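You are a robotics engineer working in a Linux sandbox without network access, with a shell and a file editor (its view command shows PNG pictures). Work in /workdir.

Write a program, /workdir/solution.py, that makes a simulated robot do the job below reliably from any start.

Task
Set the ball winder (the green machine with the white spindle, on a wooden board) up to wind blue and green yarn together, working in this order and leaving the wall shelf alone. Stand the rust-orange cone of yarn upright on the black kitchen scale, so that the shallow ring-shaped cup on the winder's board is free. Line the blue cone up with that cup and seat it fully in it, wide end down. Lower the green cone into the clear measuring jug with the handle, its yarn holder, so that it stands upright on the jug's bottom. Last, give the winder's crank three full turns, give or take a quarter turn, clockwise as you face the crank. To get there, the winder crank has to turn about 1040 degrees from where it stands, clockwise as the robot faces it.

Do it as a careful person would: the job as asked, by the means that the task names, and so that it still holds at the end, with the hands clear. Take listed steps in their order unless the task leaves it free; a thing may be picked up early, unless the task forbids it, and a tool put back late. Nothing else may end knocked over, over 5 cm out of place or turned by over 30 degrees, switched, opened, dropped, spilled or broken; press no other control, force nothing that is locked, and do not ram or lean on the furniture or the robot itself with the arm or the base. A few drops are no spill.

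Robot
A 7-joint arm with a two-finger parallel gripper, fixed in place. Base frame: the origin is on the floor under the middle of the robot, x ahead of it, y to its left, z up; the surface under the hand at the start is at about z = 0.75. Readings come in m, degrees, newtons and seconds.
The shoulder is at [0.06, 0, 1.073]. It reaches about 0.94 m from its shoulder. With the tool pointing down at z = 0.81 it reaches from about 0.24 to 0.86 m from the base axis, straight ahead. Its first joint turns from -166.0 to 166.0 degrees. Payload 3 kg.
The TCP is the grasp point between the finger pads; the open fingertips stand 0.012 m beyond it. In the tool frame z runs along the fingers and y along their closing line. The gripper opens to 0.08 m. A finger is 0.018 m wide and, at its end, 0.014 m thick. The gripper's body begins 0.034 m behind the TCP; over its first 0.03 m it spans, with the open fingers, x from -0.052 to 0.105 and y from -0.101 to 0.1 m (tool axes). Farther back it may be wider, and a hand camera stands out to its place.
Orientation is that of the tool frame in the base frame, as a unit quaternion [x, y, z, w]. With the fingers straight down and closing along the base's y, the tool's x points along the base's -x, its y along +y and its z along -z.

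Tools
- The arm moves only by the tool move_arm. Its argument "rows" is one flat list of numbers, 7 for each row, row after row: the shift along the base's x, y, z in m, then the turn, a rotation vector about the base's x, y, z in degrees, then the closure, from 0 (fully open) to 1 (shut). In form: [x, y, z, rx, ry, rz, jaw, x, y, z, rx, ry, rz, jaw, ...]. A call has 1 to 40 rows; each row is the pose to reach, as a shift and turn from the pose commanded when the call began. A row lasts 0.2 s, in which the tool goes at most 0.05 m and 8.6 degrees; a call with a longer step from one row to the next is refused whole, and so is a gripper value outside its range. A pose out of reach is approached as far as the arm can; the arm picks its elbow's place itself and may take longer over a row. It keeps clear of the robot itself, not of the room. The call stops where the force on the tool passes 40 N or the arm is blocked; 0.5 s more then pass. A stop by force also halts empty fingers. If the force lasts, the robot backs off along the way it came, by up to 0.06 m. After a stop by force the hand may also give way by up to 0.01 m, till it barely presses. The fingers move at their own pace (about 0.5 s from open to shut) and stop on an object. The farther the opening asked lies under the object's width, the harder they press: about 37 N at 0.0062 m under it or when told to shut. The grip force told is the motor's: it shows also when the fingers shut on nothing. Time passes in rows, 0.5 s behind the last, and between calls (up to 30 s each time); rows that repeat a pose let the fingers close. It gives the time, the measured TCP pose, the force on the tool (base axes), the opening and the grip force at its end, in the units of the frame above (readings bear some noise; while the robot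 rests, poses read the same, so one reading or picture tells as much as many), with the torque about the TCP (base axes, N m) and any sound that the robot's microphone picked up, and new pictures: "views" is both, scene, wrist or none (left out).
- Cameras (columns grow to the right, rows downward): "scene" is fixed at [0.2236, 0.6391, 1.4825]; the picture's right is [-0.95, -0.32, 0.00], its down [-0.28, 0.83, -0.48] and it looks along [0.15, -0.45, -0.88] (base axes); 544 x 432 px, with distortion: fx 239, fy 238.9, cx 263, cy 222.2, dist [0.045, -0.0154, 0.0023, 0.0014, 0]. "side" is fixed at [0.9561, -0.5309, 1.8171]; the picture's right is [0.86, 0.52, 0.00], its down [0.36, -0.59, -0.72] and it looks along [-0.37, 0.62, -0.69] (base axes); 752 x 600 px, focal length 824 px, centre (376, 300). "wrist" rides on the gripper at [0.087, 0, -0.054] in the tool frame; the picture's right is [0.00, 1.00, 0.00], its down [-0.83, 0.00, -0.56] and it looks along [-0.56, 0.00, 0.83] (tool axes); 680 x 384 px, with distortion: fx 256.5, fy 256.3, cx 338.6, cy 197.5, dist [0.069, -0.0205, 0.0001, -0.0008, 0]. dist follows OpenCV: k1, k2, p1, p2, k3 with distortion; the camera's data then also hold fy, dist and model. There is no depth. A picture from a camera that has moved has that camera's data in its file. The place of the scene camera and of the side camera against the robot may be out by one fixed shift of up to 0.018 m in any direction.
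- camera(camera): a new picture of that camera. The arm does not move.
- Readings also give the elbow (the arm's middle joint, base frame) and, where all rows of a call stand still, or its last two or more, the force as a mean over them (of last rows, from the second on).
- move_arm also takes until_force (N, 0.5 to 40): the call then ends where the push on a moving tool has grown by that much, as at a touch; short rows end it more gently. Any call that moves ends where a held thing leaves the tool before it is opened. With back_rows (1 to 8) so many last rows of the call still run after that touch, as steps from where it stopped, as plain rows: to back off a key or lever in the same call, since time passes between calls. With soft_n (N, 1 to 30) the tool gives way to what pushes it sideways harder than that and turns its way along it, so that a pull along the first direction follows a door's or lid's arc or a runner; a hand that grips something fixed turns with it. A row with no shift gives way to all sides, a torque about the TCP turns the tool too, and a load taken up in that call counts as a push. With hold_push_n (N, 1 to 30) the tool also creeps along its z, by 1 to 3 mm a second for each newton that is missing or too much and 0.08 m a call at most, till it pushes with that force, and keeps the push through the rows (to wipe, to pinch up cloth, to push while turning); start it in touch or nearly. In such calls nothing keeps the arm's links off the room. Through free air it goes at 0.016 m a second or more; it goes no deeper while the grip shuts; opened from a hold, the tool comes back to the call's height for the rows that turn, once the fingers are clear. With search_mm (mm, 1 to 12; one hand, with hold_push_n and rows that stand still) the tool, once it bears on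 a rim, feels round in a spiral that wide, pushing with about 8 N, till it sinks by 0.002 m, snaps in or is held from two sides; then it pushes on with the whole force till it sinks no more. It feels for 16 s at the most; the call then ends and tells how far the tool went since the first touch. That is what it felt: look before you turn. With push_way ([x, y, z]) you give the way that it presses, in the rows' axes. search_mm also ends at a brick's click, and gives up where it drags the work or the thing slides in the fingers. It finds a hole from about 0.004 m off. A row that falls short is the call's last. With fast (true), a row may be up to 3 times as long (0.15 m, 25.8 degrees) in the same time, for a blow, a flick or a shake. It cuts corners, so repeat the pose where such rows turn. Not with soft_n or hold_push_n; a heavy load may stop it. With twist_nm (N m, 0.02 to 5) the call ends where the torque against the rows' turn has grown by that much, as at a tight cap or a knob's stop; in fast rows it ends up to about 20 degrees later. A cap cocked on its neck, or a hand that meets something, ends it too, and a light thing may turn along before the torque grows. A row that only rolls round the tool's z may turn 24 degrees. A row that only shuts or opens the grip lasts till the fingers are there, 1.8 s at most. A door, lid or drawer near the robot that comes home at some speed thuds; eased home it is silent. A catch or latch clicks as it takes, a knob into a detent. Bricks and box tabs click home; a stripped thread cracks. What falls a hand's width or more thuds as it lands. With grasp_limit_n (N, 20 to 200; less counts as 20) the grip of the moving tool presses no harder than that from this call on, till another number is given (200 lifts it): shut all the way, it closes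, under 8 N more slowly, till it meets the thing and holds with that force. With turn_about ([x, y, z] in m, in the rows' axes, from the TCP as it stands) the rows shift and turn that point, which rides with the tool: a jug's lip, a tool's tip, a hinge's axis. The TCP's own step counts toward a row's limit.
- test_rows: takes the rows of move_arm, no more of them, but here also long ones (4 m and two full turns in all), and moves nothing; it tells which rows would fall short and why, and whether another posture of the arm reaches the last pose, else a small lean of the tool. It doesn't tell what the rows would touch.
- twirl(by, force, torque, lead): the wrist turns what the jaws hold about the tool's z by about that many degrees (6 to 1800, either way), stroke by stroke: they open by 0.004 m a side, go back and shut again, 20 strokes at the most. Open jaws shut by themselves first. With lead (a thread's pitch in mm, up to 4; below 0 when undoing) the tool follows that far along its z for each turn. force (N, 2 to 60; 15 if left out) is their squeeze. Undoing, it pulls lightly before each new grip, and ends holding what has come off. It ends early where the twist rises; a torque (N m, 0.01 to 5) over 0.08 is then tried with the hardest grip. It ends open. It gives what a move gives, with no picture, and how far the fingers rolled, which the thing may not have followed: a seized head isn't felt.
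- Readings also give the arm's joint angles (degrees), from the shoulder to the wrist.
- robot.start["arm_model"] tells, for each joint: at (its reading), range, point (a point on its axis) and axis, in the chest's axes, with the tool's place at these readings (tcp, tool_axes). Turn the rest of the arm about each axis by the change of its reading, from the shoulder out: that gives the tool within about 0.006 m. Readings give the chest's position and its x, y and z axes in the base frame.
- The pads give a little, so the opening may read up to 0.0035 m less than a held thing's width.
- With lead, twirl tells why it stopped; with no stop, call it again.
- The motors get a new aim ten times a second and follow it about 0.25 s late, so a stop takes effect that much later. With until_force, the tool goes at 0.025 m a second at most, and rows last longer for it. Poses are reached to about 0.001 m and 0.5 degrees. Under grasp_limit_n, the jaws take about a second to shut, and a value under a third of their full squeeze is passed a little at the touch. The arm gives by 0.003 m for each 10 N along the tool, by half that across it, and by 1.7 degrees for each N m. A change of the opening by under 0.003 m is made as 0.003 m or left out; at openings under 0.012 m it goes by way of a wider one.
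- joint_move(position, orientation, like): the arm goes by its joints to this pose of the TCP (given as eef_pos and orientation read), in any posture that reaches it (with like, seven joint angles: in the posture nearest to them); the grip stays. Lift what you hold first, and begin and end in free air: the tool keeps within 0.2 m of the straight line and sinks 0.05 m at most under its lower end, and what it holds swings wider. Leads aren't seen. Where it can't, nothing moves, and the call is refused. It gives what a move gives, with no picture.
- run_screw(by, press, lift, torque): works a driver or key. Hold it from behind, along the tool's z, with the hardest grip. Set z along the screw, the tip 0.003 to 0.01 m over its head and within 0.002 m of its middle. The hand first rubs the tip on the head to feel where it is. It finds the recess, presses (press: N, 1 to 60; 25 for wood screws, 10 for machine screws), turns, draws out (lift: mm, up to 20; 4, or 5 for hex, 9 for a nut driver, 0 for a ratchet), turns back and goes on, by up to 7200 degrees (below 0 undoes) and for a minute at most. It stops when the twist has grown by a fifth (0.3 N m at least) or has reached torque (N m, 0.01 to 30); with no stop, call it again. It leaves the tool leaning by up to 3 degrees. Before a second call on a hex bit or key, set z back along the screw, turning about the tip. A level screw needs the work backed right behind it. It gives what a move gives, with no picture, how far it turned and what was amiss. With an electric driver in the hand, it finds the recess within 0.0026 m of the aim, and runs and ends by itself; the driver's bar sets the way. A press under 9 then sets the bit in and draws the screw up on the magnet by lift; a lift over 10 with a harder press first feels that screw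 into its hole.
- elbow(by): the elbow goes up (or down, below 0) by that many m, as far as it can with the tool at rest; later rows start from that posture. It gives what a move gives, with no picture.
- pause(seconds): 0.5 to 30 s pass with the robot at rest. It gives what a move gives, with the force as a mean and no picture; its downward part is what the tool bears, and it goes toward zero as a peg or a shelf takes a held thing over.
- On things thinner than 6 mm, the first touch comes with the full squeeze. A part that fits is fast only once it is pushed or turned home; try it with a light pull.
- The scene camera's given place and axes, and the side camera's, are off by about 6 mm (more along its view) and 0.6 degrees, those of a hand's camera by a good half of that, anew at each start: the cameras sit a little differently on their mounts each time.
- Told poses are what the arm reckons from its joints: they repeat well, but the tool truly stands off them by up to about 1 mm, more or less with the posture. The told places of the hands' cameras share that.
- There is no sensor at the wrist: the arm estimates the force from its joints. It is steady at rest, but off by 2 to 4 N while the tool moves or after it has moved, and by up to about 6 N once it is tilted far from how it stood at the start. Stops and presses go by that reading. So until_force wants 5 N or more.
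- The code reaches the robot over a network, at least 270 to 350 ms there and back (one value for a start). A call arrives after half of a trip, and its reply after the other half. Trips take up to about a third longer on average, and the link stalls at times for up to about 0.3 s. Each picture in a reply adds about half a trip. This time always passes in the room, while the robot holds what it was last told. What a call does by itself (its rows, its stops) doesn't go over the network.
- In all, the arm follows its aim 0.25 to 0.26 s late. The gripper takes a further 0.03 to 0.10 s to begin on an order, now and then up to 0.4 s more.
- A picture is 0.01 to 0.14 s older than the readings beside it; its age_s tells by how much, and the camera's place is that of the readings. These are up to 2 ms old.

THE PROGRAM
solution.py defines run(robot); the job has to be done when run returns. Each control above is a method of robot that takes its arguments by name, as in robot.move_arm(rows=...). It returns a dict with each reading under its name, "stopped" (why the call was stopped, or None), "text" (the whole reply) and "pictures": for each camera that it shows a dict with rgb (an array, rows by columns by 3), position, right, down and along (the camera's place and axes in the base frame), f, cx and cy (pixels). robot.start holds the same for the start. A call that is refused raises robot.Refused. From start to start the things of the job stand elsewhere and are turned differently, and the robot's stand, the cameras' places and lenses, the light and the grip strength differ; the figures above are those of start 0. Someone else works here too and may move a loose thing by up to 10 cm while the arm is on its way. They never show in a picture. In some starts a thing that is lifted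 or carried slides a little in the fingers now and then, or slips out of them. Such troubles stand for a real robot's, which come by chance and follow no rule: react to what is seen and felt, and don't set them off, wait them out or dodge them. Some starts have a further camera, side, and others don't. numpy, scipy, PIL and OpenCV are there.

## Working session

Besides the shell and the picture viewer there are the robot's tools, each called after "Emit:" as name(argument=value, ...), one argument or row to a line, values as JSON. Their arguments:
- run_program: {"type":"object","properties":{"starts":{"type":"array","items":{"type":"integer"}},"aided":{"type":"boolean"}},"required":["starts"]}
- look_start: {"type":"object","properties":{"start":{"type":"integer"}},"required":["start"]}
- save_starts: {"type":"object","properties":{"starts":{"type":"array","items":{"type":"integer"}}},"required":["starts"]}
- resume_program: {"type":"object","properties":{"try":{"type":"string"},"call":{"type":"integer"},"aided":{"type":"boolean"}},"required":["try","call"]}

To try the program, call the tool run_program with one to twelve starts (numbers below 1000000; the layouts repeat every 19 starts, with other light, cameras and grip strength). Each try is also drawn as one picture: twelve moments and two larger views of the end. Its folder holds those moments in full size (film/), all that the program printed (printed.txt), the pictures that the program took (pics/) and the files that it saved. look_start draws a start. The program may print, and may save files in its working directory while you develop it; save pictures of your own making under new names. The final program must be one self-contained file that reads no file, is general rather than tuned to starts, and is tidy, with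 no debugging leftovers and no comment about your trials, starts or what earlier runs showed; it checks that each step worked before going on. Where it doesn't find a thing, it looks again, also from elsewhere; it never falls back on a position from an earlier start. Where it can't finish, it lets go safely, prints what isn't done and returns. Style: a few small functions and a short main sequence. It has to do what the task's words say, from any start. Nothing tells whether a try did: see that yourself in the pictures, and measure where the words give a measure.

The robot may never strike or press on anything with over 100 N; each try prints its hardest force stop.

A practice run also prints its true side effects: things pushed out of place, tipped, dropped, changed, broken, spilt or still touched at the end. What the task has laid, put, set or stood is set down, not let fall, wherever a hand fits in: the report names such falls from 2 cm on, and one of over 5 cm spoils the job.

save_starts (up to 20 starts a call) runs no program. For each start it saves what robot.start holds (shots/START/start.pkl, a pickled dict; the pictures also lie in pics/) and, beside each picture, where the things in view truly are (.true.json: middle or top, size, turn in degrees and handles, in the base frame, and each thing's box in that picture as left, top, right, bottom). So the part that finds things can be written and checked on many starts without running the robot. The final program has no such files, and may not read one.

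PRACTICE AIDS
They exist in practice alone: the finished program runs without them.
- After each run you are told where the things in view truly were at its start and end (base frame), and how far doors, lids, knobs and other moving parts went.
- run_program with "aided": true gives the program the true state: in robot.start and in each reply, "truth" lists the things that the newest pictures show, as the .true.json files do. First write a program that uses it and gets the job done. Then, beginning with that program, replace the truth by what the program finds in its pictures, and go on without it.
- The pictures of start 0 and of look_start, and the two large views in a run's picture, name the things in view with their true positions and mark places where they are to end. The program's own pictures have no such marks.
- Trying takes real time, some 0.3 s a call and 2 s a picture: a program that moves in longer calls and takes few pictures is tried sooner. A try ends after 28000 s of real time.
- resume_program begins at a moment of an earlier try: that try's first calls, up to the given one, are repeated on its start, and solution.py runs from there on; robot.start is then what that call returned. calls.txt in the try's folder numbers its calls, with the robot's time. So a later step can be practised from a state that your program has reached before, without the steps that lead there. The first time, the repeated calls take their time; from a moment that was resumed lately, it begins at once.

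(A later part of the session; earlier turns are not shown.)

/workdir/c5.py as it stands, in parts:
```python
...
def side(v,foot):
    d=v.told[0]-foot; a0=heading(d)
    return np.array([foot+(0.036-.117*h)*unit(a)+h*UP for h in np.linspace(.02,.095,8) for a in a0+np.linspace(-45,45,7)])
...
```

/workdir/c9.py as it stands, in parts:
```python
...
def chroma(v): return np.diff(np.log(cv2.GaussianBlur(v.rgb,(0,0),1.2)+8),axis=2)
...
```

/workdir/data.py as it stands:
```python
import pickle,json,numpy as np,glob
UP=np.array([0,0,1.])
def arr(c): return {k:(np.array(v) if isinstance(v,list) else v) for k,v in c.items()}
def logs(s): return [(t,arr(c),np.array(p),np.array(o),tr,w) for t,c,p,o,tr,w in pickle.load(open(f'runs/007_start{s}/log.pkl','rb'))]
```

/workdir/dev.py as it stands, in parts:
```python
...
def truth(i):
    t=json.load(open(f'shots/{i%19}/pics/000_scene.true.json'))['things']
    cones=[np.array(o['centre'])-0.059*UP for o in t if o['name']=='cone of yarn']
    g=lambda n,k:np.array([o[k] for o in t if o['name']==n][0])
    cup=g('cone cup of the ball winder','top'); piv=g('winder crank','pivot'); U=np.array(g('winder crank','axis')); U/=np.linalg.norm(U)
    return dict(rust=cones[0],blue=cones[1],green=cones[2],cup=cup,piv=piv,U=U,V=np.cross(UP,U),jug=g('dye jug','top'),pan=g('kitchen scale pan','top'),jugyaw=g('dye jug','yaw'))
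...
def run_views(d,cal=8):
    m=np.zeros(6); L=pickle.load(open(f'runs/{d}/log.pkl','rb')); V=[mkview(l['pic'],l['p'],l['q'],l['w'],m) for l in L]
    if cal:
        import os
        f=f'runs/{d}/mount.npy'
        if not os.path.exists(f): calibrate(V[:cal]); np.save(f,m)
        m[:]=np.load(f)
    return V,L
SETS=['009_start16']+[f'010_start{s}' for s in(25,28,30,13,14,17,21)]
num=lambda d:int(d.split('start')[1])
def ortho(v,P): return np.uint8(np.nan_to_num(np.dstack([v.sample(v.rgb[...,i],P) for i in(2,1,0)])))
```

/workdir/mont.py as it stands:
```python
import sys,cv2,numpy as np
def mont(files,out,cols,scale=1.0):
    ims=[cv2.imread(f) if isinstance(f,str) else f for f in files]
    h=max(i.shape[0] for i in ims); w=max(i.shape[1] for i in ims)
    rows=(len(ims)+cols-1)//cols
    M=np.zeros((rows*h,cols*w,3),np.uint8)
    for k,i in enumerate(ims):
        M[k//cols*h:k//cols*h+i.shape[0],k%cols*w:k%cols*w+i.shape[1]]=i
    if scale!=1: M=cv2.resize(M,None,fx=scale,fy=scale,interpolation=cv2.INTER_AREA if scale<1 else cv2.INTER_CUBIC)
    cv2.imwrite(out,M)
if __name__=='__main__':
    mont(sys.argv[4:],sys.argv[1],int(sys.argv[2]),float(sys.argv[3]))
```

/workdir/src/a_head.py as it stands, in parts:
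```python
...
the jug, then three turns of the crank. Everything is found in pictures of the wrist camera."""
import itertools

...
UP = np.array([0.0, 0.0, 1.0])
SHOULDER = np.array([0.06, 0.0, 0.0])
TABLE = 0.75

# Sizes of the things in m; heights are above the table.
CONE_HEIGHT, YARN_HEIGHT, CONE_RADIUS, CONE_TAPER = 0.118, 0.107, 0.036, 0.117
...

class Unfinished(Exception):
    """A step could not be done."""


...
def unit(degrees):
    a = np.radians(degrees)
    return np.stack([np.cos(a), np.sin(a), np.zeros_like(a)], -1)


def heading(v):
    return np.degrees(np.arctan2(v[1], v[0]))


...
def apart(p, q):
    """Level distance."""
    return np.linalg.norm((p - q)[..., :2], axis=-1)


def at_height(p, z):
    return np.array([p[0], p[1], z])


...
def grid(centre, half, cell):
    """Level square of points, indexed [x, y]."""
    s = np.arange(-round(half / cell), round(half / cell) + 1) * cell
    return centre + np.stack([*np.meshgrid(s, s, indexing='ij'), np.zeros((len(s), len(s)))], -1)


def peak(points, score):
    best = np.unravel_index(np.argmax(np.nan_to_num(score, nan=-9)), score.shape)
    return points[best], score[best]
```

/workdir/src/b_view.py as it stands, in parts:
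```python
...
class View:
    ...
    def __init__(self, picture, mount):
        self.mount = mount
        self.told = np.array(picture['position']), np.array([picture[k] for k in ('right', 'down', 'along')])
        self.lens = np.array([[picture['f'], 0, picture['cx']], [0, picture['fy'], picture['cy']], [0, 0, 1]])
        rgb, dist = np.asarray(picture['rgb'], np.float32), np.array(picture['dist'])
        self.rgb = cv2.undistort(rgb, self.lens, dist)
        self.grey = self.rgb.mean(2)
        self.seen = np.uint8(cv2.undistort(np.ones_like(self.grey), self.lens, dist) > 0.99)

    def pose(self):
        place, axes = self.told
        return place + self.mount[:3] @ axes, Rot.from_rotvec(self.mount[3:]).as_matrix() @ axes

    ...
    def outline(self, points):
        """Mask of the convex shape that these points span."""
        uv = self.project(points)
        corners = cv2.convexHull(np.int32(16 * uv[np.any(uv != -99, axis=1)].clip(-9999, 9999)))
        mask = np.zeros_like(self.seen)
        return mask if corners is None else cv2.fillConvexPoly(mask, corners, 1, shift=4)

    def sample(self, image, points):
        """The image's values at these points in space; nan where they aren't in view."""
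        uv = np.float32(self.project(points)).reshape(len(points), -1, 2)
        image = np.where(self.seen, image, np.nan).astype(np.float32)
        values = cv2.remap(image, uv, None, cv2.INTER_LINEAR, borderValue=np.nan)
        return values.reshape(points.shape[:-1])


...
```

View /workdir/v/a.png

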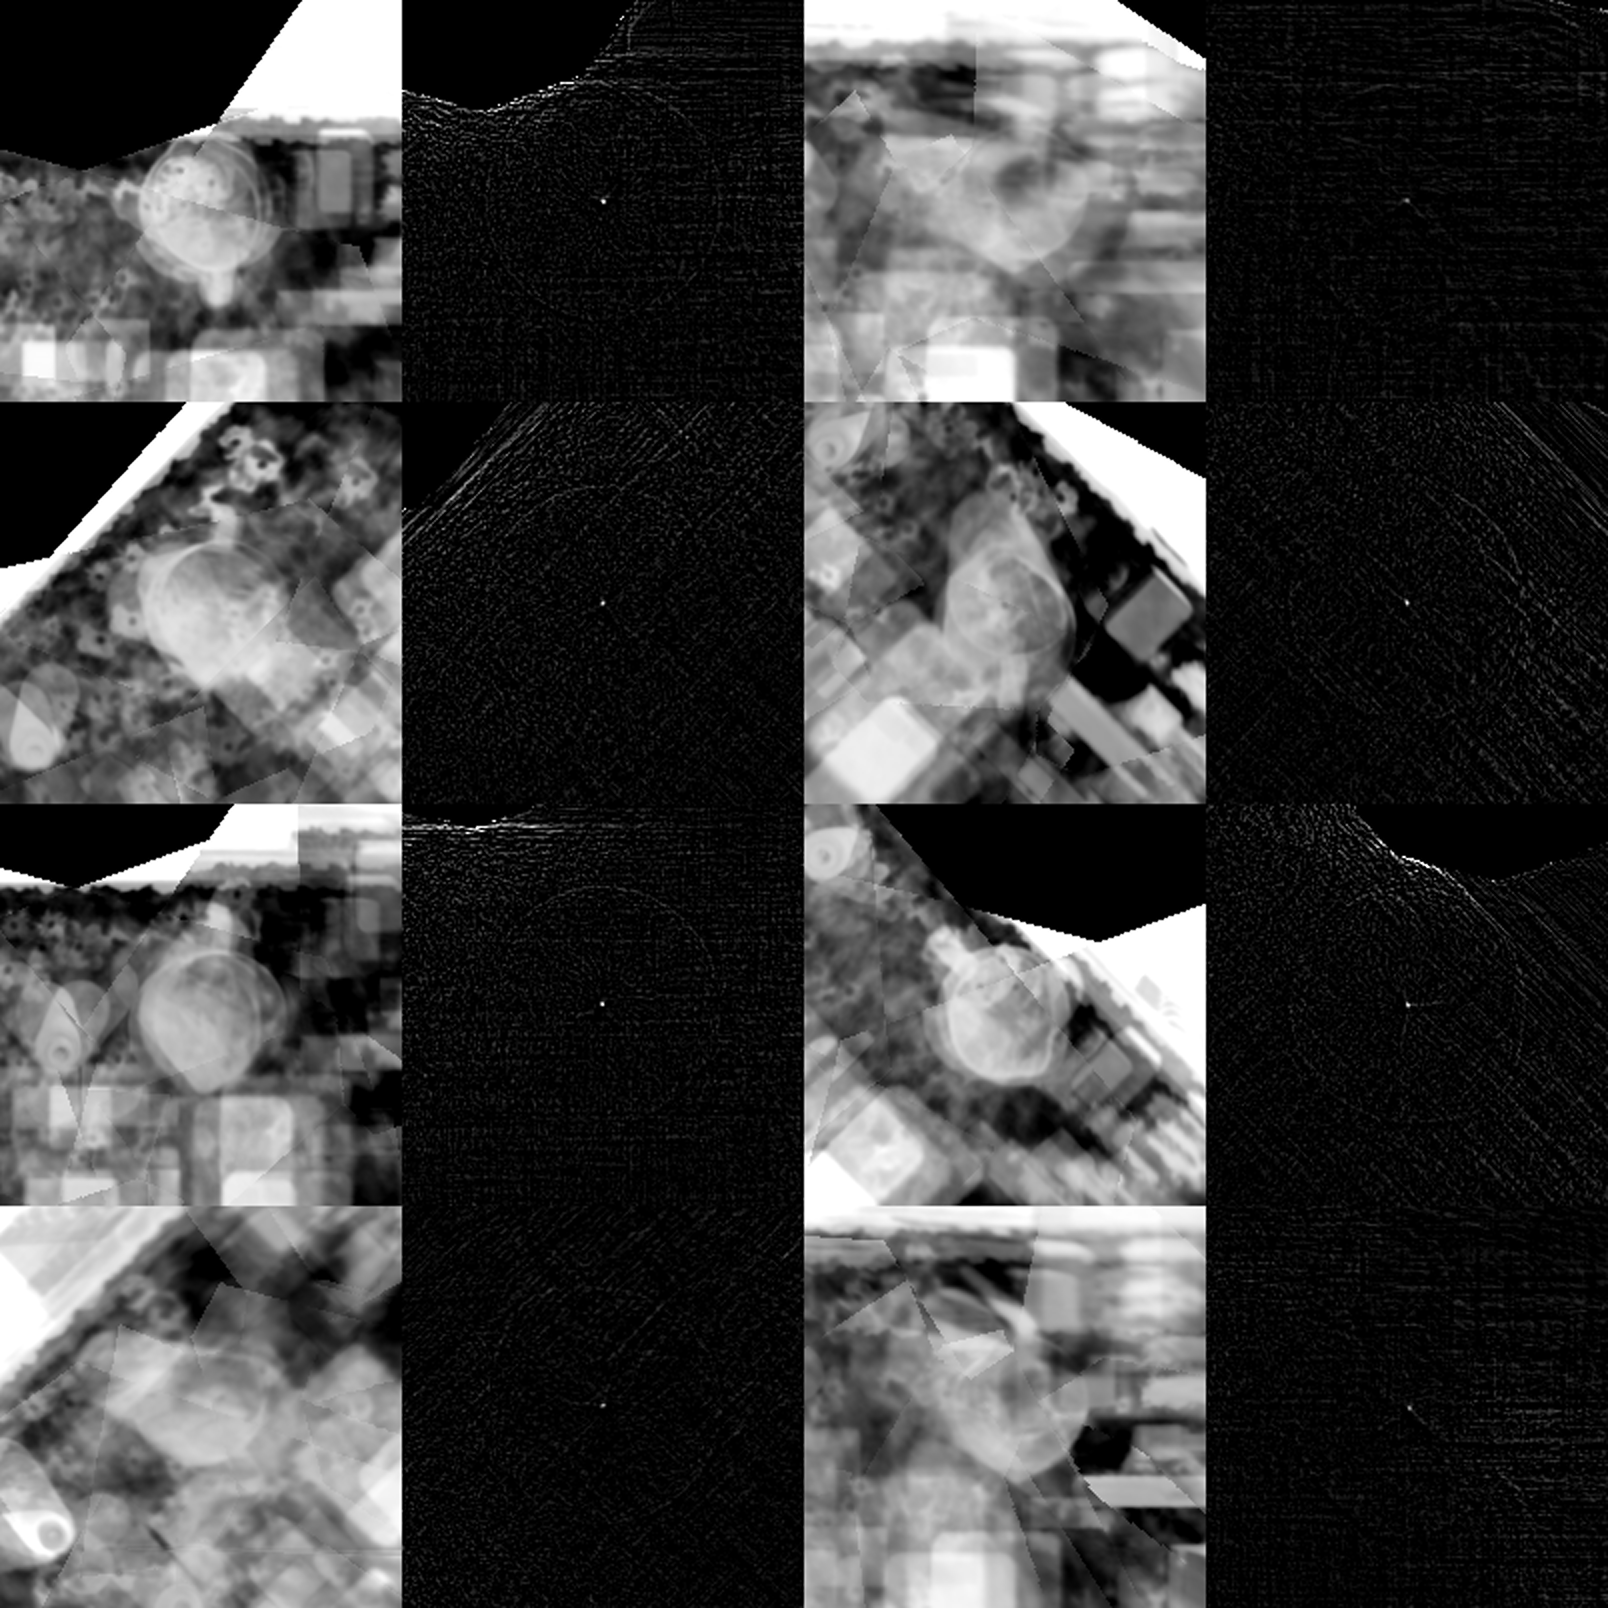

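```bash
cd /workdir; grep -h -A12 '"kitchen scale"' shots/*/pics/*.true.json | tr -d ' \n' | cut -c1-200; echo; cat > c10.py <<'E'
from dev import *
ims=[]
def frame(S,o,hu,hv,cell,z):
    u,v=np.meshgrid(np.arange(hu,-hu,-cell),np.arange(hv,-hv,-cell),indexing='ij')
    return at_height(o,z)+u[...,None]*S['U']+v[...,None]*S['V']
def ticks(im,cell):
    h,w=im.shape[:2]
    for k in range(-10,11):
        d=int(round(k*.01/cell)); L=14 if k%5==0 else 6
        cv2.line(im,(0,h//2+d),(L,h//2+d),(0,255,255)); cv2.line(im,(w//2+d,0),(w//2+d,L),(0,255,255))
    cv2.drawMarker(im,(w//2,h//2),(0,255,255),cv2.MARKER_CROSS,10); return im
for d in SETS[:3]:
    V,L=run_views(d); S=truth(num(d))
    ims.append(ticks(ortho(V[5],frame(S,S['pan'],.12,.1,.0005,.768)),.0005))
    for k in(8,9): ims.append(ticks(ortho(V[k],frame(S,S['piv']-.064*S['U']-.038*np.sin(np.radians(40))*S['V'],.06,.05,.00025,.808+.038*np.cos(np.radians(40)))),.00025))
    ims.append(ticks(ortho(V[8],frame(S,S['piv']+.061*S['U'],.12,.1,.0005,.766)),.0005))
mont(ims,'v/a.png',4,1)
E
python3 c10.py
```

```text
{"time_s":0.0,"things":[{"name":"coneofyarn","centre":[0.357,-0.824,0.825],"size":[0.072,0.072,0.118],"yaw":-135.0,"tilt":0,"foot_top_z":[0.766,0.884],"box":[338,307,382,341]},{"name":"kitchenscalepan
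```

View /workdir/v/a.png

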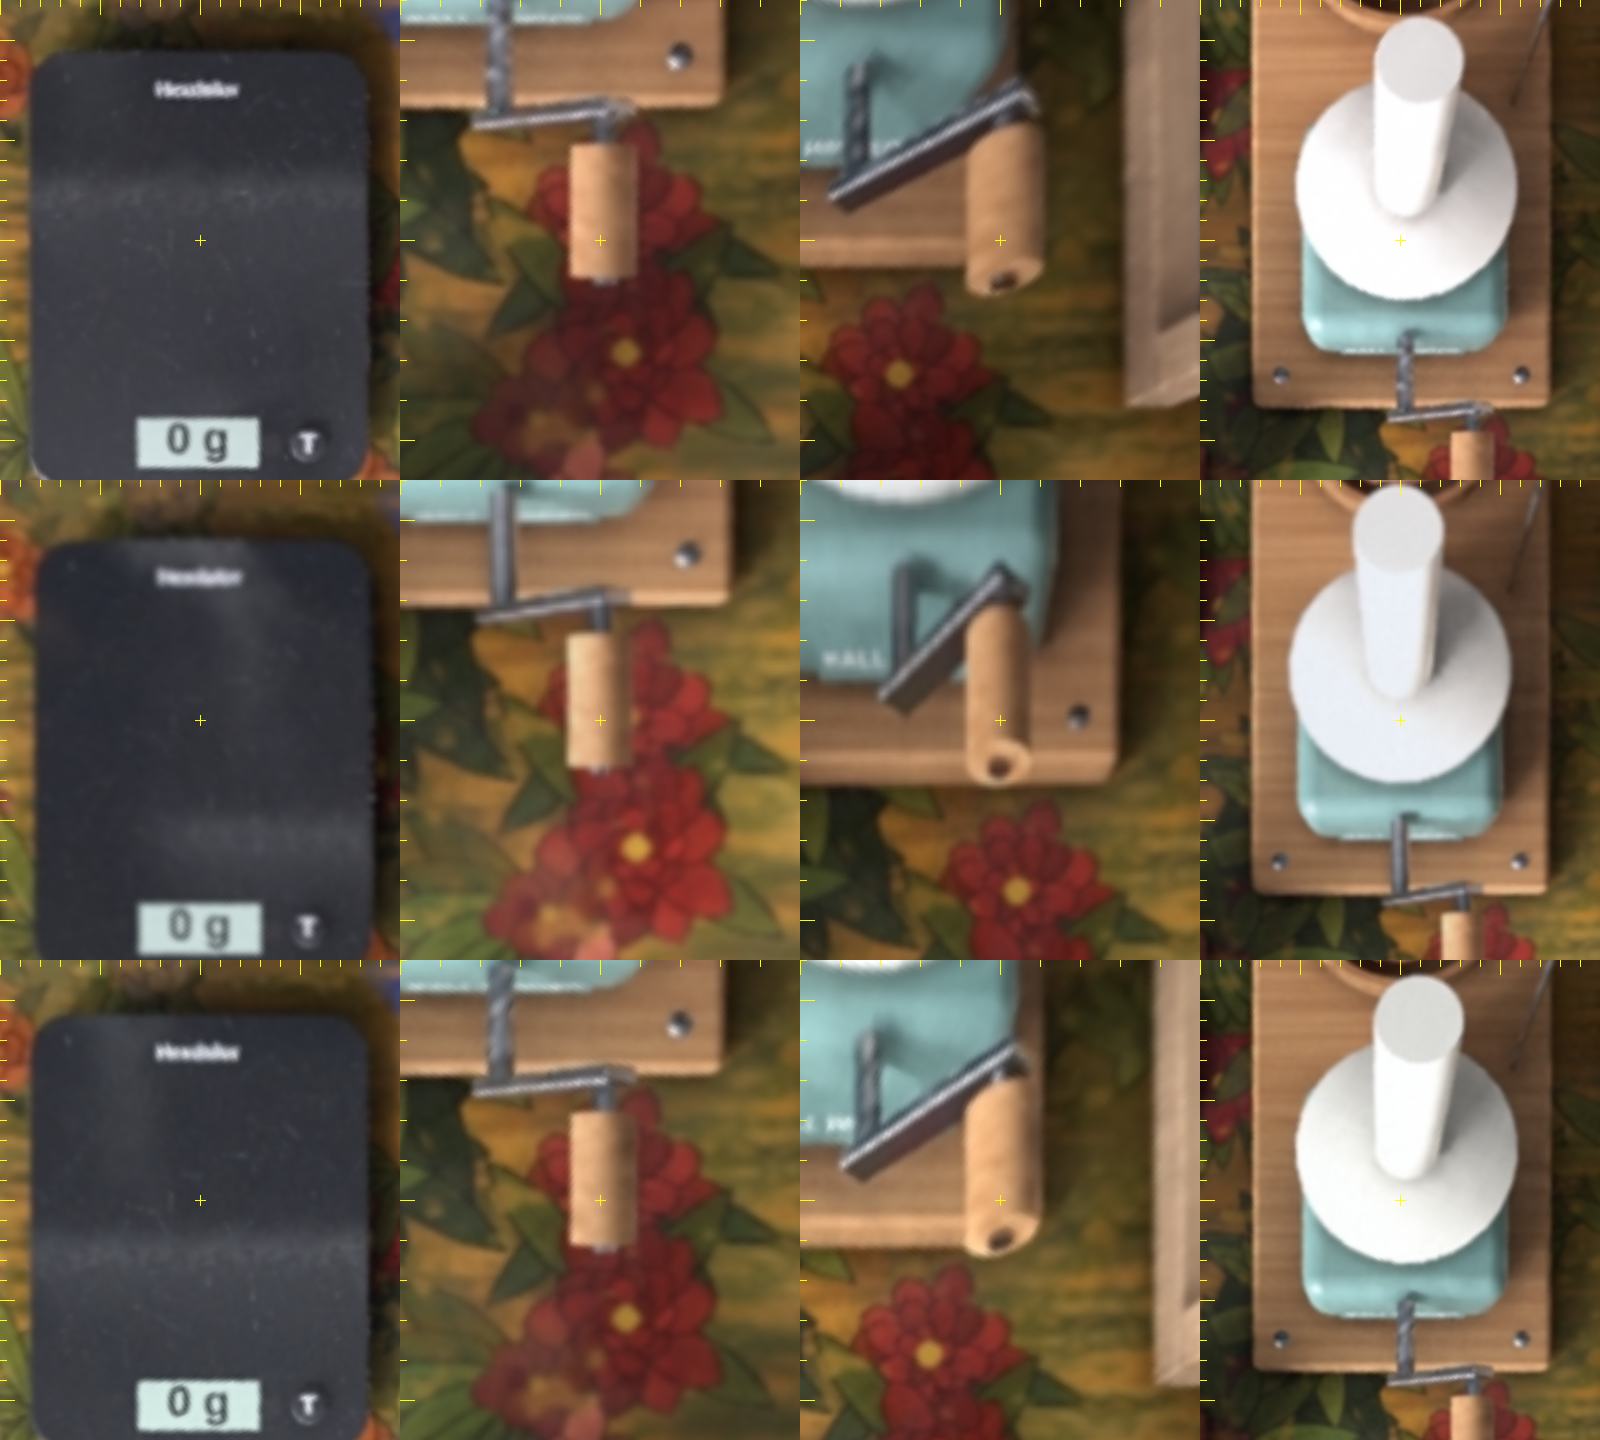

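```bash
cd /workdir; python3 - <<'E'
s=open('src/a_head.py').read()
a=s.index("# Sizes of the things"); b=s.index("class Unfinished")
s=s[:a]+'''# Sizes of the things in m; heights are above what they stand on.
CONE_HEIGHT, YARN_HEIGHT, CONE_RADIUS, CONE_TAPER = 0.118, 0.107, 0.036, 0.117
JUG_HEIGHT, JUG_FLOOR, PAN_HEIGHT, BOARD_HEIGHT = 0.145, 0.004, 0.018, 0.016
AXLE_HEIGHT, SPINDLE_TO_CUP, SPINDLE_TO_KNOB, CRANK_RADIUS, KNOB_RADIUS = 0.058, 0.15, 0.118, 0.038, 0.008
# Their round edges: height, radius of the brighter side, radius of the darker side.
TUBE = [(CONE_HEIGHT, 0.0105, 0.008)]
SPINDLE = [(0.067, 0.045, 0.048), (0.148, 0.0128, 0.0152)]
CUP = [(0.026, 0.0475, 0.0445), (0.026, 0.049, 0.052)]
JUG = [(JUG_HEIGHT, 0.059, 0.0565), (JUG_HEIGHT, 0.059, 0.0615), (JUG_FLOOR, 0.047, 0.0435), (JUG_FLOOR, 0.047, 0.0505)]
# Colours as log(green / red), log(blue / green).
COLOURS = {'rust': (-0.35, -0.26), 'blue': (0.27, 0.11), 'green': (0.11, -0.12),
           'mint': (0.2, -0.04), 'white': (-0.05, -0.05), 'black': (0.0, 0.08)}


'''+s[b:]
s=s.replace('''def peak(points, score):
    best = np.unravel_index(np.argmax(np.nan_to_num(score, nan=-9)), score.shape)
    return points[best], score[best]
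''','''def peak(points, score):
    best = np.unravel_index(np.argmax(score), score.shape)
    return points[best], score[best]


def peaks(points, score, count):
    """The highest points of a map that lie well apart."""
    for _ in range(count):
        best, _ = peak(points, score)
        score = np.where(apart(points, best) < 0.05, score.min(), score)
        yield best
''')
open('src/a_head.py','w').write(s)
s=open('src/b_view.py').read()
s=s.replace('''        self.grey = self.rgb.mean(2)
''','''        self.grey = self.rgb.mean(2)
        self.shade = np.log(self.grey + self.rgb[..., 2] + 20)
        self.chroma = np.diff(np.log(cv2.GaussianBlur(self.rgb, (0, 0), 1.2) + 8), axis=2)
''')
s=s.replace('''    def pose(self):''','''    def likeness(self, colour, spread=0.07):
        """How well each pixel has that colour, 0 to 1; colours pale near full brightness."""
        paling = np.clip((275 - self.rgb.max(2, keepdims=True)) / 50, 0.5, 1)
        return np.exp(-0.5 * np.sum((self.chroma - paling * COLOURS[colour]) ** 2, 2) / spread ** 2)

    def pose(self):''')
open('src/b_view.py','w').write(s)
E
cat > src/c_find.py <<'E'

# ---------------------------------------------------------------- finding things

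def mean_seen(values, axis=0, doubt=0.5):
    """Mean of the values that were in view, drawn toward 0 where they are few."""
    return np.nansum(values, axis) / (np.sum(~np.isnan(values), axis) + doubt)


def edge_score(views, bright, dark):
    """How much brighter the views are at the first points than at the second, -1 to 1, over the last axis."""
    steps = [np.tanh((v.sample(v.shade, bright) - v.sample(v.shade, dark)) / 0.2) for v in views]
    return mean_seen(np.concatenate(steps, -1), -1, doubt=0.2 * bright.shape[-2])


def round_score(views, places, edges):
    """How well a thing with these round edges is seen to stand at each place."""
    ring = unit(np.arange(0, 360, 8.0))
    bright, dark = (np.concatenate([edge[0] * UP + edge[side] * ring for edge in edges]) for side in (1, 2))
    return edge_score(views, places[..., None, :] + bright, places[..., None, :] + dark)


def locate(views, guess, edges, reach):
    """The best place for a round thing within reach of the guess, and its score."""
    for half, cell in ((reach, 0.0015), (0.0015, 0.00025)):
        places = grid(guess, half, cell)
        guess, score = peak(places, round_score(views, places, edges))
    return guess, score


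def colour_map(views, colour, heights, size):
    """The table's places, and how well the views agree on a patch of that colour and size above each."""
    places, images = grid(at_height(SHOULDER, TABLE), 1.0, 0.005), [v.likeness(colour) for v in views]
    share = np.mean([mean_seen(np.array([v.sample(image, places + h * UP) for v, image in zip(views, images)]))
                     for h in heights], 0)
    inner, outer = (ndimage.gaussian_filter(share, k * size / 0.005) for k in (0.3, 1.0))
    return places, np.maximum(inner - outer, 0) * (apart(places, SHOULDER) > 0.2)


def spot_winder(views):
    """Rough place of the white disc on the mint body."""
    places, mint = colour_map(views, 'mint', [0.045], 0.06)
    return peak(places, ndimage.maximum_filter(mint, 21) * colour_map(views, 'white', [0.067], 0.08)[1])


def spot_scale(views):
    return peak(*colour_map(views, 'black', [PAN_HEIGHT], 0.15))


def find_winder(views):
    """The spindle's place on the table and the direction from it to the cup, or None."""
    spindle, score = locate(views, spot_winder(views)[0], SPINDLE, 0.03)
    ways = unit(np.arange(0, 360, 0.25))
    along, cup_score = peak(ways, round_score(views, spindle + SPINDLE_TO_CUP * ways, CUP))
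    DEBUG('winder', score, cup_score)
    return (spindle, along) if score > 0.3 and cup_score > 0.12 else None


def find_pan(views, guess, reach=0.15):
    """The middle of the scale's pan: a black rectangle with a pale display at one end. None if not seen."""
    places = grid(at_height(guess, TABLE + PAN_HEIGHT), reach + 0.16, 0.004)
    black = [v.sample(2.0 * (v.likeness('black', 0.1) > 0.3) - 1, places) for v in views]
    black, offsets, fits = np.float32(mean_seen(np.array(black))), grid(np.zeros(3), 0.16, 0.004), []
    for yaw in range(0, 360, 4):
        u, v = offsets @ unit(yaw), np.abs(offsets @ unit(yaw + 90))
        outside = np.maximum(np.abs(u + 0.017) - 0.11, v - 0.085)
        display = (np.abs(u + 0.101) < 0.012) & (v < 0.03)
        shape = np.select([display, outside < -0.025, outside < 0, outside < 0.025], [-2, 0.3, 1, -1], 0)
        match = cv2.matchTemplate(black, np.float32(shape / np.abs(shape).sum()), cv2.TM_CCORR)
        fits.append(peak(places[40:-40, 40:-40], match))
    pan, score = max(fits, key=lambda fit: fit[1])
    DEBUG('pan', score)
    return pan if score > 0.2 else None


def find_jug(views):
    """The middle of the jug's bottom, found by its thin bright rim, or None."""
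    places = grid(at_height(SHOULDER, TABLE), 0.85, 0.0015)
    rim = np.exp(-0.5 * ((apart(grid(np.zeros(3), 0.066, 0.0015), 0) - JUG[0][1]) / 0.0008) ** 2)
    ridges = np.array([v.sample(np.tanh((v.shade - cv2.GaussianBlur(v.shade, (0, 0), 2)) / 0.03),
                                places + JUG_HEIGHT * UP) for v in views])
    total, count = (cv2.filter2D(np.float32(m), -1, rim) for m in (np.nansum(ridges, 0), np.sum(~np.isnan(ridges), 0)))
    fits = [locate(views, p, JUG, 0.003) for p in peaks(places, total / np.sqrt(count + 100), 4)]
    jug, score = max(fits, key=lambda fit: fit[1])
    DEBUG('jug', *[f[1] for f in fits])
    return jug + JUG_FLOOR * UP if score > 0.1 else None


def knob_place(spindle, along, angle):
    """The middle of the crank's knob at an angle, clockwise from straight up as one faces it."""
    a, right = np.radians(angle)[..., None], np.cross(along, UP)
    return spindle - SPINDLE_TO_KNOB * along + AXLE_HEIGHT * UP + CRANK_RADIUS * (np.cos(a) * UP + np.sin(a) * right)


def find_knob(views, spindle, along):
    """The crank's angle, from the outline of its pale wooden knob, or None."""
    angles, right = np.arange(0, 360, 1.0), np.cross(along, UP)
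    bright, dark = (knob_place(spindle, along, angles)[:, None] + np.array(
        [u * along + side * wide * right for side in (-1, 1) for u in np.linspace(-0.013, 0.013, 7)]
        + [side * long * along + v * right for side in (-1, 1) for v in np.linspace(-0.004, 0.004, 4)])
        for wide, long in ((0.006, 0.014), (0.0105, 0.023)))
    score = edge_score(views, bright, dark)
    angle, best = peak(angles, score)
    DEBUG('knob', angle, best, score[np.abs((angles - angle + 180) % 360 - 180) > 20].max())
    return angle if best > 0.3 else None

E
echo "
def DEBUG(*a): print(a[0],*[round(float(x),2) for x in a[1:]],end=' | ')" >> dev.py
cat > c11.py <<'E'
from dev import *
mm=lambda a,b: None if a is None else ((a-b)[:2]*1000).round(1)
for d in SETS:
    V,L=run_views(d); S=truth(num(d)); sp=at_height(S['piv']+.061*S['U'],TABLE); t=time.time()
    m=V[0].mount.copy(); V[0].mount[:]=0
    a,sa=spot_winder(V[:5]); b,sb=spot_scale(V[:5]); print('\n',d,'rough',mm(a,sp),round(sa,3),mm(b,S['pan']),round(sb,2)); V[0].mount[:]=m
    w=find_winder(V[:8]); print(mm(w[0],sp),round(heading(w[1])-heading(S['U']),2))
    print(mm(find_pan(V[:8],b),S['pan']),mm(find_pan(V[5:6],b),S['pan']))
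    print(mm(find_jug(V[:8]),S['jug']),mm(find_jug(V[10:]),S['jug']))
    find_knob(V[8:10],*w); find_knob(V[9:10],*w); find_knob(V[8:9],*w); print()
    for k in('blue','green'):
        P,sc=colour_map(V[:8],k,[.02,.035],.05); print(k,[(mm(p,S[k]).tolist(),round(float(sc[apart(P,p)<1e-4][0]),2)) for p in peaks(P,sc,2)],end=' ')
    print(round(time.time()-t))
E
python3 c11.py
```

```text
 009_start16 rough [0. 5.] 0.165 [-23.  -5.] 0.4
winder 0.72 0.24 | [2.  0.5] 0.25
pan 0.71 | pan 0.54 | [-3. -1.] [-31.  -1.]
jug 0.36 0.03 0.05 0.04 | jug 0.38 0.04 0.08 0.16 | [0.7 0.3] [ 0.7 -0.3]
knob 44.0 0.75 0.4 | knob 44.0 0.8 0.53 | knob 120.0 0.8 0.59 | 
blue [([-5.0, 9.0], 0.33), ([25.0, -31.0], 0.27)] green [([9.0, -1.0], 0.41), ([-396.0, 639.0], 0.22)] 3

 010_start25 rough [-5.  0.] 0.18 [ -93. -995.] 0.37
winder 0.69 0.12 | [-1.3  0.5] 0.0
pan 0.43 | pan 0.0 | [  -69. -1003.] None
jug 0.15 0.03 0.03 0.04 | jug 0.35 0.08 0.06 0.06 | [-0.2  0.2] [-0.5 -0.2]
knob 36.0 0.59 0.46 | knob 33.0 0.45 0.21 | knob 136.0 0.82 0.67 | 
blue [([-5.0, -6.0], 0.39), ([20.0, 39.0], 0.14)] green [([-9.0, 11.0], 0.31), ([266.0, -589.0], 0.19)] 3

 010_start28 rough [-3.1 -7.1] 0.194 [  692. -1048.] 0.36
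winder 0.71 0.2 | [-0.1 -0.9] 0.25
pan 0.34 | pan 0.0 | [  652. -1032.] None
jug 0.01 0.25 0.0 0.0 | jug 0.41 0.06 0.08 0.08 | [ 0.5 -0.5] [-0.5  0.7]
knob 36.0 0.77 0.43 | knob 36.0 0.79 0.46 | knob 132.0 0.8 0.64 | 
blue [([-19.0, -1.0], 0.23), ([31.0, -6.0], 0.21)] green [([-1.0, 2.0], 0.37), ([379.0, 2.0], 0.22)] 3

 010_start30 rough [-2.1 13.1] 0.22 [-19.  18.] 0.42
winder 0.67 0.16 | [-0.1  1.9] 0.25
pan 0.72 | pan 0.52 | [-3.  2.] [1. 2.]
jug 0.22 0.0 0.02 0.01 | jug 0.41 0.14 0.09 0.12 | [0. 0.] [-0.5 -0.5]
knob 41.0 0.78 0.33 | knob 41.0 0.8 0.43 | knob 127.0 0.82 0.66 | 
blue [([2.0, 8.0], 0.48), ([-3.0, -42.0], 0.28)] green [([-1.0, 7.0], 0.5), ([304.0, 102.0], 0.31)] 3

 010_start13 rough [-10.  10.] 0.101 [-13. -10.] 0.27
winder 0.71 0.19 | [-0.8  0.3] 0.5
pan 0.71 | pan 0.51 | [-5. -2.] [-1.  2.]
jug 0.28 0.06 0.03 0.04 | jug 0.4 0.06 0.06 0.07 | [-0.7 -0.8] [-0.8 -0.8]
knob 40.0 0.71 0.38 | knob 42.0 0.81 0.43 | knob 128.0 0.8 0.56 | 
blue [([9.0, -14.0], 0.26), ([609.0, -239.0], 0.19)] green [([232.0, -306.0], 0.41), ([2.0, -1.0], 0.3)] 3

 010_start14 rough [-6.1  8.1] 0.161 [-1568.  -697.] 0.39
winder 0.72 0.2 | [-0.1  2.1] 0.25
pan 0.27 | pan 0.0 | [-1428.  -725.] None
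jug 0.26 0.01 0.05 0.0 | jug 0.37 0.05 0.06 0.04 | [0.  0.8] [-1.   0.5]
knob 46.0 0.73 0.38 | knob 48.0 0.79 0.54 | knob 126.0 0.8 0.59 | 
blue [([2.0, 10.0], 0.3), ([-3.0, -40.0], 0.18)] green [([-4.0, 11.0], 0.3), ([36.0, -19.0], 0.17)] 3

 010_start17 rough [ 3.9 -4.1] 0.234 [  4. -15.] 0.45
winder 0.7 0.24 | [-1.4  0.1] 0.25
pan 0.68 | pan 0.52 | [ 0. -3.] [0. 1.]
jug 0.19 0.0 0.02 0.0 | jug 0.42 0.09 0.11 0.09 | [-1.3  0.8] [-1.3 -0. ]
knob 35.0 0.5 0.41 | knob 39.0 0.38 0.28 | knob 135.0 0.83 0.57 | 
blue [([2.0, -5.0], 0.43), ([42.0, 25.0], 0.16)] green [([-2.0, 2.0], 0.49), ([403.0, -188.0], 0.21)] 3

 010_start21 rough [0. 0.] 0.257 [-13.  -5.] 0.46
winder 0.7 0.17 | [1. 1.] 0.0
pan 0.68 | pan 0.52 | [-1. -1.] [-33.  -1.]
jug 0.18 0.03 0.01 0.02 | jug 0.42 0.07 0.07 0.09 | [1.5 2.5] [0.7 0.7]
knob 36.0 0.57 0.36 | knob 36.0 0.49 0.28 | knob 134.0 0.82 0.56 | 
blue [([3.0, -7.0], 0.45), ([643.0, 318.0], 0.21)] green [([4.0, -1.0], 0.51), ([399.0, 399.0], 0.21)] 3
```

```bash
cd /workdir; python3 - <<'E'
s=open('src/c_find.py').read()
old=s[s.index("def colour_map"):s.index("def spot_winder")]
s=s.replace(old,'''def colour_map(views, colour, heights, size):
    """The table's places, and how well the views agree on a patch of that colour and size above each."""
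    def share(images, height):
        return mean_seen(np.array([v.sample(image, places + height * UP) for v, image in zip(views, images)]))

    places, images = grid(at_height(SHOULDER, TABLE), 1.0, 0.005), [v.likeness(colour) for v in views]
    patch = np.mean([share(images, height) for height in heights], 0)
    inner, outer = (ndimage.gaussian_filter(patch, k * size / 0.005) for k in (0.3, 1.0))
    cloth = ndimage.gaussian_filter(share([v.clothlike for v in views], 0), 0.1 / 0.005)
    return places, np.maximum(inner - outer, 0) * np.minimum(cloth / 0.25, 1)


''')
s=s.replace("for wide, long in ((0.006, 0.014), (0.0105, 0.023)))","for wide, long in ((0.0068, 0.015), (0.0098, 0.021)))")
open('src/c_find.py','w').write(s)
s=open('src/b_view.py').read()
s=s.replace('''        self.seen =''','''        self.clothlike = self.chroma.sum(2) < -0.35
        self.seen =''')
open('src/b_view.py','w').write(s)
E
cat > src/d_cone.py <<'E'

class Cone(NamedTuple):
    """A cone of yarn: the middle of its wide end, and its axis."""
    foot: np.ndarray
    axis: np.ndarray = UP

    @property
    def tilt(self):
        return np.degrees(np.arccos(np.clip(self.axis[2], -1, 1)))

    @property
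    def turn(self):
        """The shortest turn from upright to this cone."""
        return Rot.from_rotvec(self.tilt * unit(heading(self.axis) + 90), degrees=True)

    def point(self, height):
        return self.foot + height * self.axis

    def ring(self, height, radius):
        return self.point(height) + radius * self.turn.apply(unit(np.arange(0, 360, 10.0)))

    def rims(self):
        return np.concatenate([self.ring(h, CONE_RADIUS - CONE_TAPER * h) for h in (0, YARN_HEIGHT)])


def yarn_maps(views, colour):
    """For each view, 1 on the yarn of that colour, -1 off it and 0 where nothing is seen."""
    return [np.float32(np.clip(6 * v.likeness(colour) - 1, -1, 1) * v.seen) for v in views]


def cone_score(views, maps, cone):
    """How well a cone explains the views: the yarn within its outline and the mouth of its tube."""
    score, rims = 0.0, cone.rims()
    for view, yarn in zip(views, maps):
        sight = view.pose()[0] - cone.point(0.06)
        distance = np.linalg.norm(sight)
        score += np.sum(yarn * view.outline(rims)) * (distance / view.lens[0, 0]) ** 2 / 0.006
        if sight @ cone.axis > 0.5 * distance:
            height, bright, dark = TUBE[0]
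            score += 0.2 * edge_score([view], cone.ring(height, bright), cone.ring(height, dark))
    return score / len(views)


def fit_cone(views, maps, shape, guess, steps):
    """The best of the cones that shape() makes from numbers near the guess, and its score."""
    simplex = np.r_[[guess], guess + np.diag(steps)]
    fit = optimize.minimize(lambda x: -cone_score(views, maps, shape(*x)), guess, method='Nelder-Mead',
                            options={'initial_simplex': simplex, 'maxfev': 50 * len(guess)})
    return shape(*fit.x), -fit.fun


def find_standing(views, colour, guess, reach):
    """The cone of that colour, if it stands within reach of the guess and at its height; else None."""
    foot, mouth = locate(views, guess, TUBE, reach)
    outlines = [v.outline(Cone(foot).rims()) * v.seen > 0 for v in views]
    yarn = mean_seen(np.concatenate([v.likeness(colour, 0.09)[inside] for v, inside in zip(views, outlines)]))
    DEBUG('stand', mouth, yarn)
    return Cone(foot) if mouth > 0.5 and yarn > 0.25 else None


def spot_standing(views, colour):
    """The cone of that colour, wherever it stands on the table, or None."""
    guesses = peaks(*colour_map(views, colour, [0.02, 0.05, 0.08], 0.05), 3)
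    return next(filter(None, (find_standing(views, colour, guess, 0.025) for guess in guesses)), None)


def find_fallen(views, colour, guess):
    """The cone of that colour near the guess, whether it stands, leans or lies; None if not seen."""
    def shape(x, y, z, tilt_x, tilt_y):
        axis = Rot.from_rotvec([-tilt_y, tilt_x, 0]).apply(UP)
        return Cone(np.array([x, y, z]) - 0.05 * axis, axis)

    maps, steps = yarn_maps(views, colour), [0.01, 0.01, 0.01, 0.2, 0.2]
    poses = [(TABLE + 0.05, 0, 0)] + [(TABLE + 0.03, *1.68 * way[:2]) for way in unit(np.arange(0, 360, 45.0))]
    cone, _ = max((fit_cone(views, maps, shape, np.r_[guess[:2], pose], steps) for pose in poses), key=lambda f: f[1])
    lean = cone.turn.as_rotvec()
    cone, score = fit_cone(views, maps, shape, np.r_[cone.point(0.05), lean[1], -lean[0]], 0.3 * np.array(steps))
    DEBUG('fallen', score)
    return cone if score > 0.3 else None

E
sed -i 's/^import itertools/import itertools\nfrom typing import NamedTuple/' src/a_head.py
cat > c11.py <<'E'
from dev import *
for d in SETS:
    V,L=run_views(d); S=truth(num(d)); sp=at_height(S['piv']+.061*S['U'],TABLE); t=time.time()
    mm=lambda a,b: None if a is None else (np.array([S['U'],S['V']])@(a-b)*1000).round(1)
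    m=V[0].mount.copy(); V[0].mount[:]=0
    a,sa=spot_winder(V[:5]); b,sb=spot_scale(V[:5]); print('\n',d,'rough',mm(a,sp),round(sa,3),mm(b,S['pan']),round(sb,2)); V[0].mount[:]=m
    w=find_winder(V[:8]); print(mm(w[0],sp),[mm(locate([V[k]],sp,SPINDLE,.005)[0],sp) for k in(7,8,9)])
    print(mm(find_pan(V[:8],b),S['pan']),end=' ')
    find_knob(V[8:10],sp,S['U']); find_knob(V[9:10],sp,S['U']); print()
    for k in('blue','green'):
        c=spot_standing(V[:8],k); print(k,mm(c and c.foot,S[k]),end=' ')
    c=find_standing(V[:8],'rust',w[0]+.15*w[1]+.016*UP,.01); print(mm(c and c.foot,S['rust']),round(time.time()-t))
E
python3 c11.py
```

```text
 009_start16 rough [0. 5.] 0.165 [-23.  -5.] 0.4
winder 0.72 0.24 | [2.  0.5] [array([2.2, 0. ]), array([ 2. , -0.2]), array([ 0.7, -0.2])]
pan 0.71 | [-3. -1.] knob 40.0 0.82 0.32 | knob 37.0 0.73 0.37 | 
stand 0.9 0.65 | blue [ 1.3 -0.5] stand 0.93 0.73 | green [ 1.5 -0.5] stand 0.71 0.74 | [1.5 0.7] 4

 010_start25 rough [-5.  0.] 0.18 [ -93. -995.] 0.37
winder 0.69 0.12 | [-1.3  0.5] [array([-0.8,  0.3]), array([-1. , -0.3]), array([-1.2,  0.8])]
pan 0.43 | [  -69. -1003.] knob 135.0 0.51 0.43 | knob 30.0 0.35 0.21 | 
stand 0.93 0.65 | blue [-1.2  0.3] stand 0.93 0.58 | green [-1.3 -0.2] stand 0.73 0.61 | [-3.   1.3] 3

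 010_start28 rough [-7.3 -2.8] 0.194 [ -272.9 -1173.8] 0.34
winder 0.71 0.2 | [-0.7 -0.5] [array([ 0.7, -0.7]), array([-0. , -0.7]), array([1.6, 0.5])]
pan 0.35 | [ -270.1 -1193.6] knob 42.0 0.69 0.26 | knob 42.0 0.56 0.36 | 
stand 0.92 0.59 | blue [ 1.4 -1.1] stand 0.92 0.7 | green [ 0.4 -0.4] stand 0.66 0.67 | [-0.8  0.1] 3

 010_start30 rough [-10.8   7.8] 0.22 [-26.2  -0.7] 0.42
winder 0.67 0.16 | [-1.4  1.2] [array([-0.4,  1.1]), array([-0.7,  0.4]), array([-2.1, -0. ])]
pan 0.72 | [-3.5 -0.7] knob 42.0 0.69 0.28 | knob 42.0 0.72 0.36 | 
stand 0.89 0.75 | blue [-0.7  0.7] stand 0.9 0.78 | green [-1.6  0.5] stand 0.49 0.6 | None 3

 010_start13 rough [-10.  10.] 0.101 [-13. -10.] 0.27
winder 0.71 0.19 | [-0.8  0.3] [array([-0.2,  0. ]), array([-0.5, -0.7]), array([-1., -1.])]
pan 0.71 | [-5. -2.] knob 41.0 0.73 0.28 | knob 41.0 0.72 0.37 | 
stand 0.9 0.47 | blue [-0.5 -0.7] stand 0.91 0.54 | green [-1.2  0.3] stand 0.67 0.53 | [-2.3  1.3] 3

 010_start14 rough [-10.1   1.4] 0.161 [-21.9   3.5] 0.36
winder 0.72 0.2 | [-1.6  1.4] [array([-0.9,  0.9]), array([-1.8, -0. ]), array([-4.2, -1.1])]
pan 0.73 | [-2.1  0.7] knob 43.0 0.65 0.29 | knob 45.0 0.76 0.43 | 
stand 0.93 0.59 | blue [-1.1  0.4] stand 0.91 0.65 | green [-1.4  0.7] stand 0.66 0.66 | [-2.6  1.9] 3

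 010_start17 rough [-0.2 -5.7] 0.234 [ -7.8 -13.4] 0.45
winder 0.7 0.24 | [-0.9  1.1] [array([-0.2,  0.9]), array([-0.4,  0.7]), array([-0.9, -0.2])]
pan 0.68 | [-2.1 -2.1] knob 37.0 0.4 0.34 | knob 32.0 0.35 0.26 | 
stand 0.91 0.68 | blue [-1.1  1.4] stand 0.92 0.82 | green [-0.5  1.9] stand 0.65 0.69 | [-1.9  1.9] 3

 010_start21 rough [0. 0.] 0.257 [-13.  -5.] 0.46
winder 0.7 0.17 | [1. 1.] [array([2.2, 0.8]), array([1.5, 0.8]), array([1. , 0.3])]
pan 0.68 | [-1. -1.] knob 31.0 0.46 0.3 | knob 34.0 0.36 0.32 | 
stand 0.92 0.65 | blue [0.  1.5] stand 0.9 0.8 | green [0.2 1.8] stand 0.63 0.68 | [0.5 1.5] 3
```

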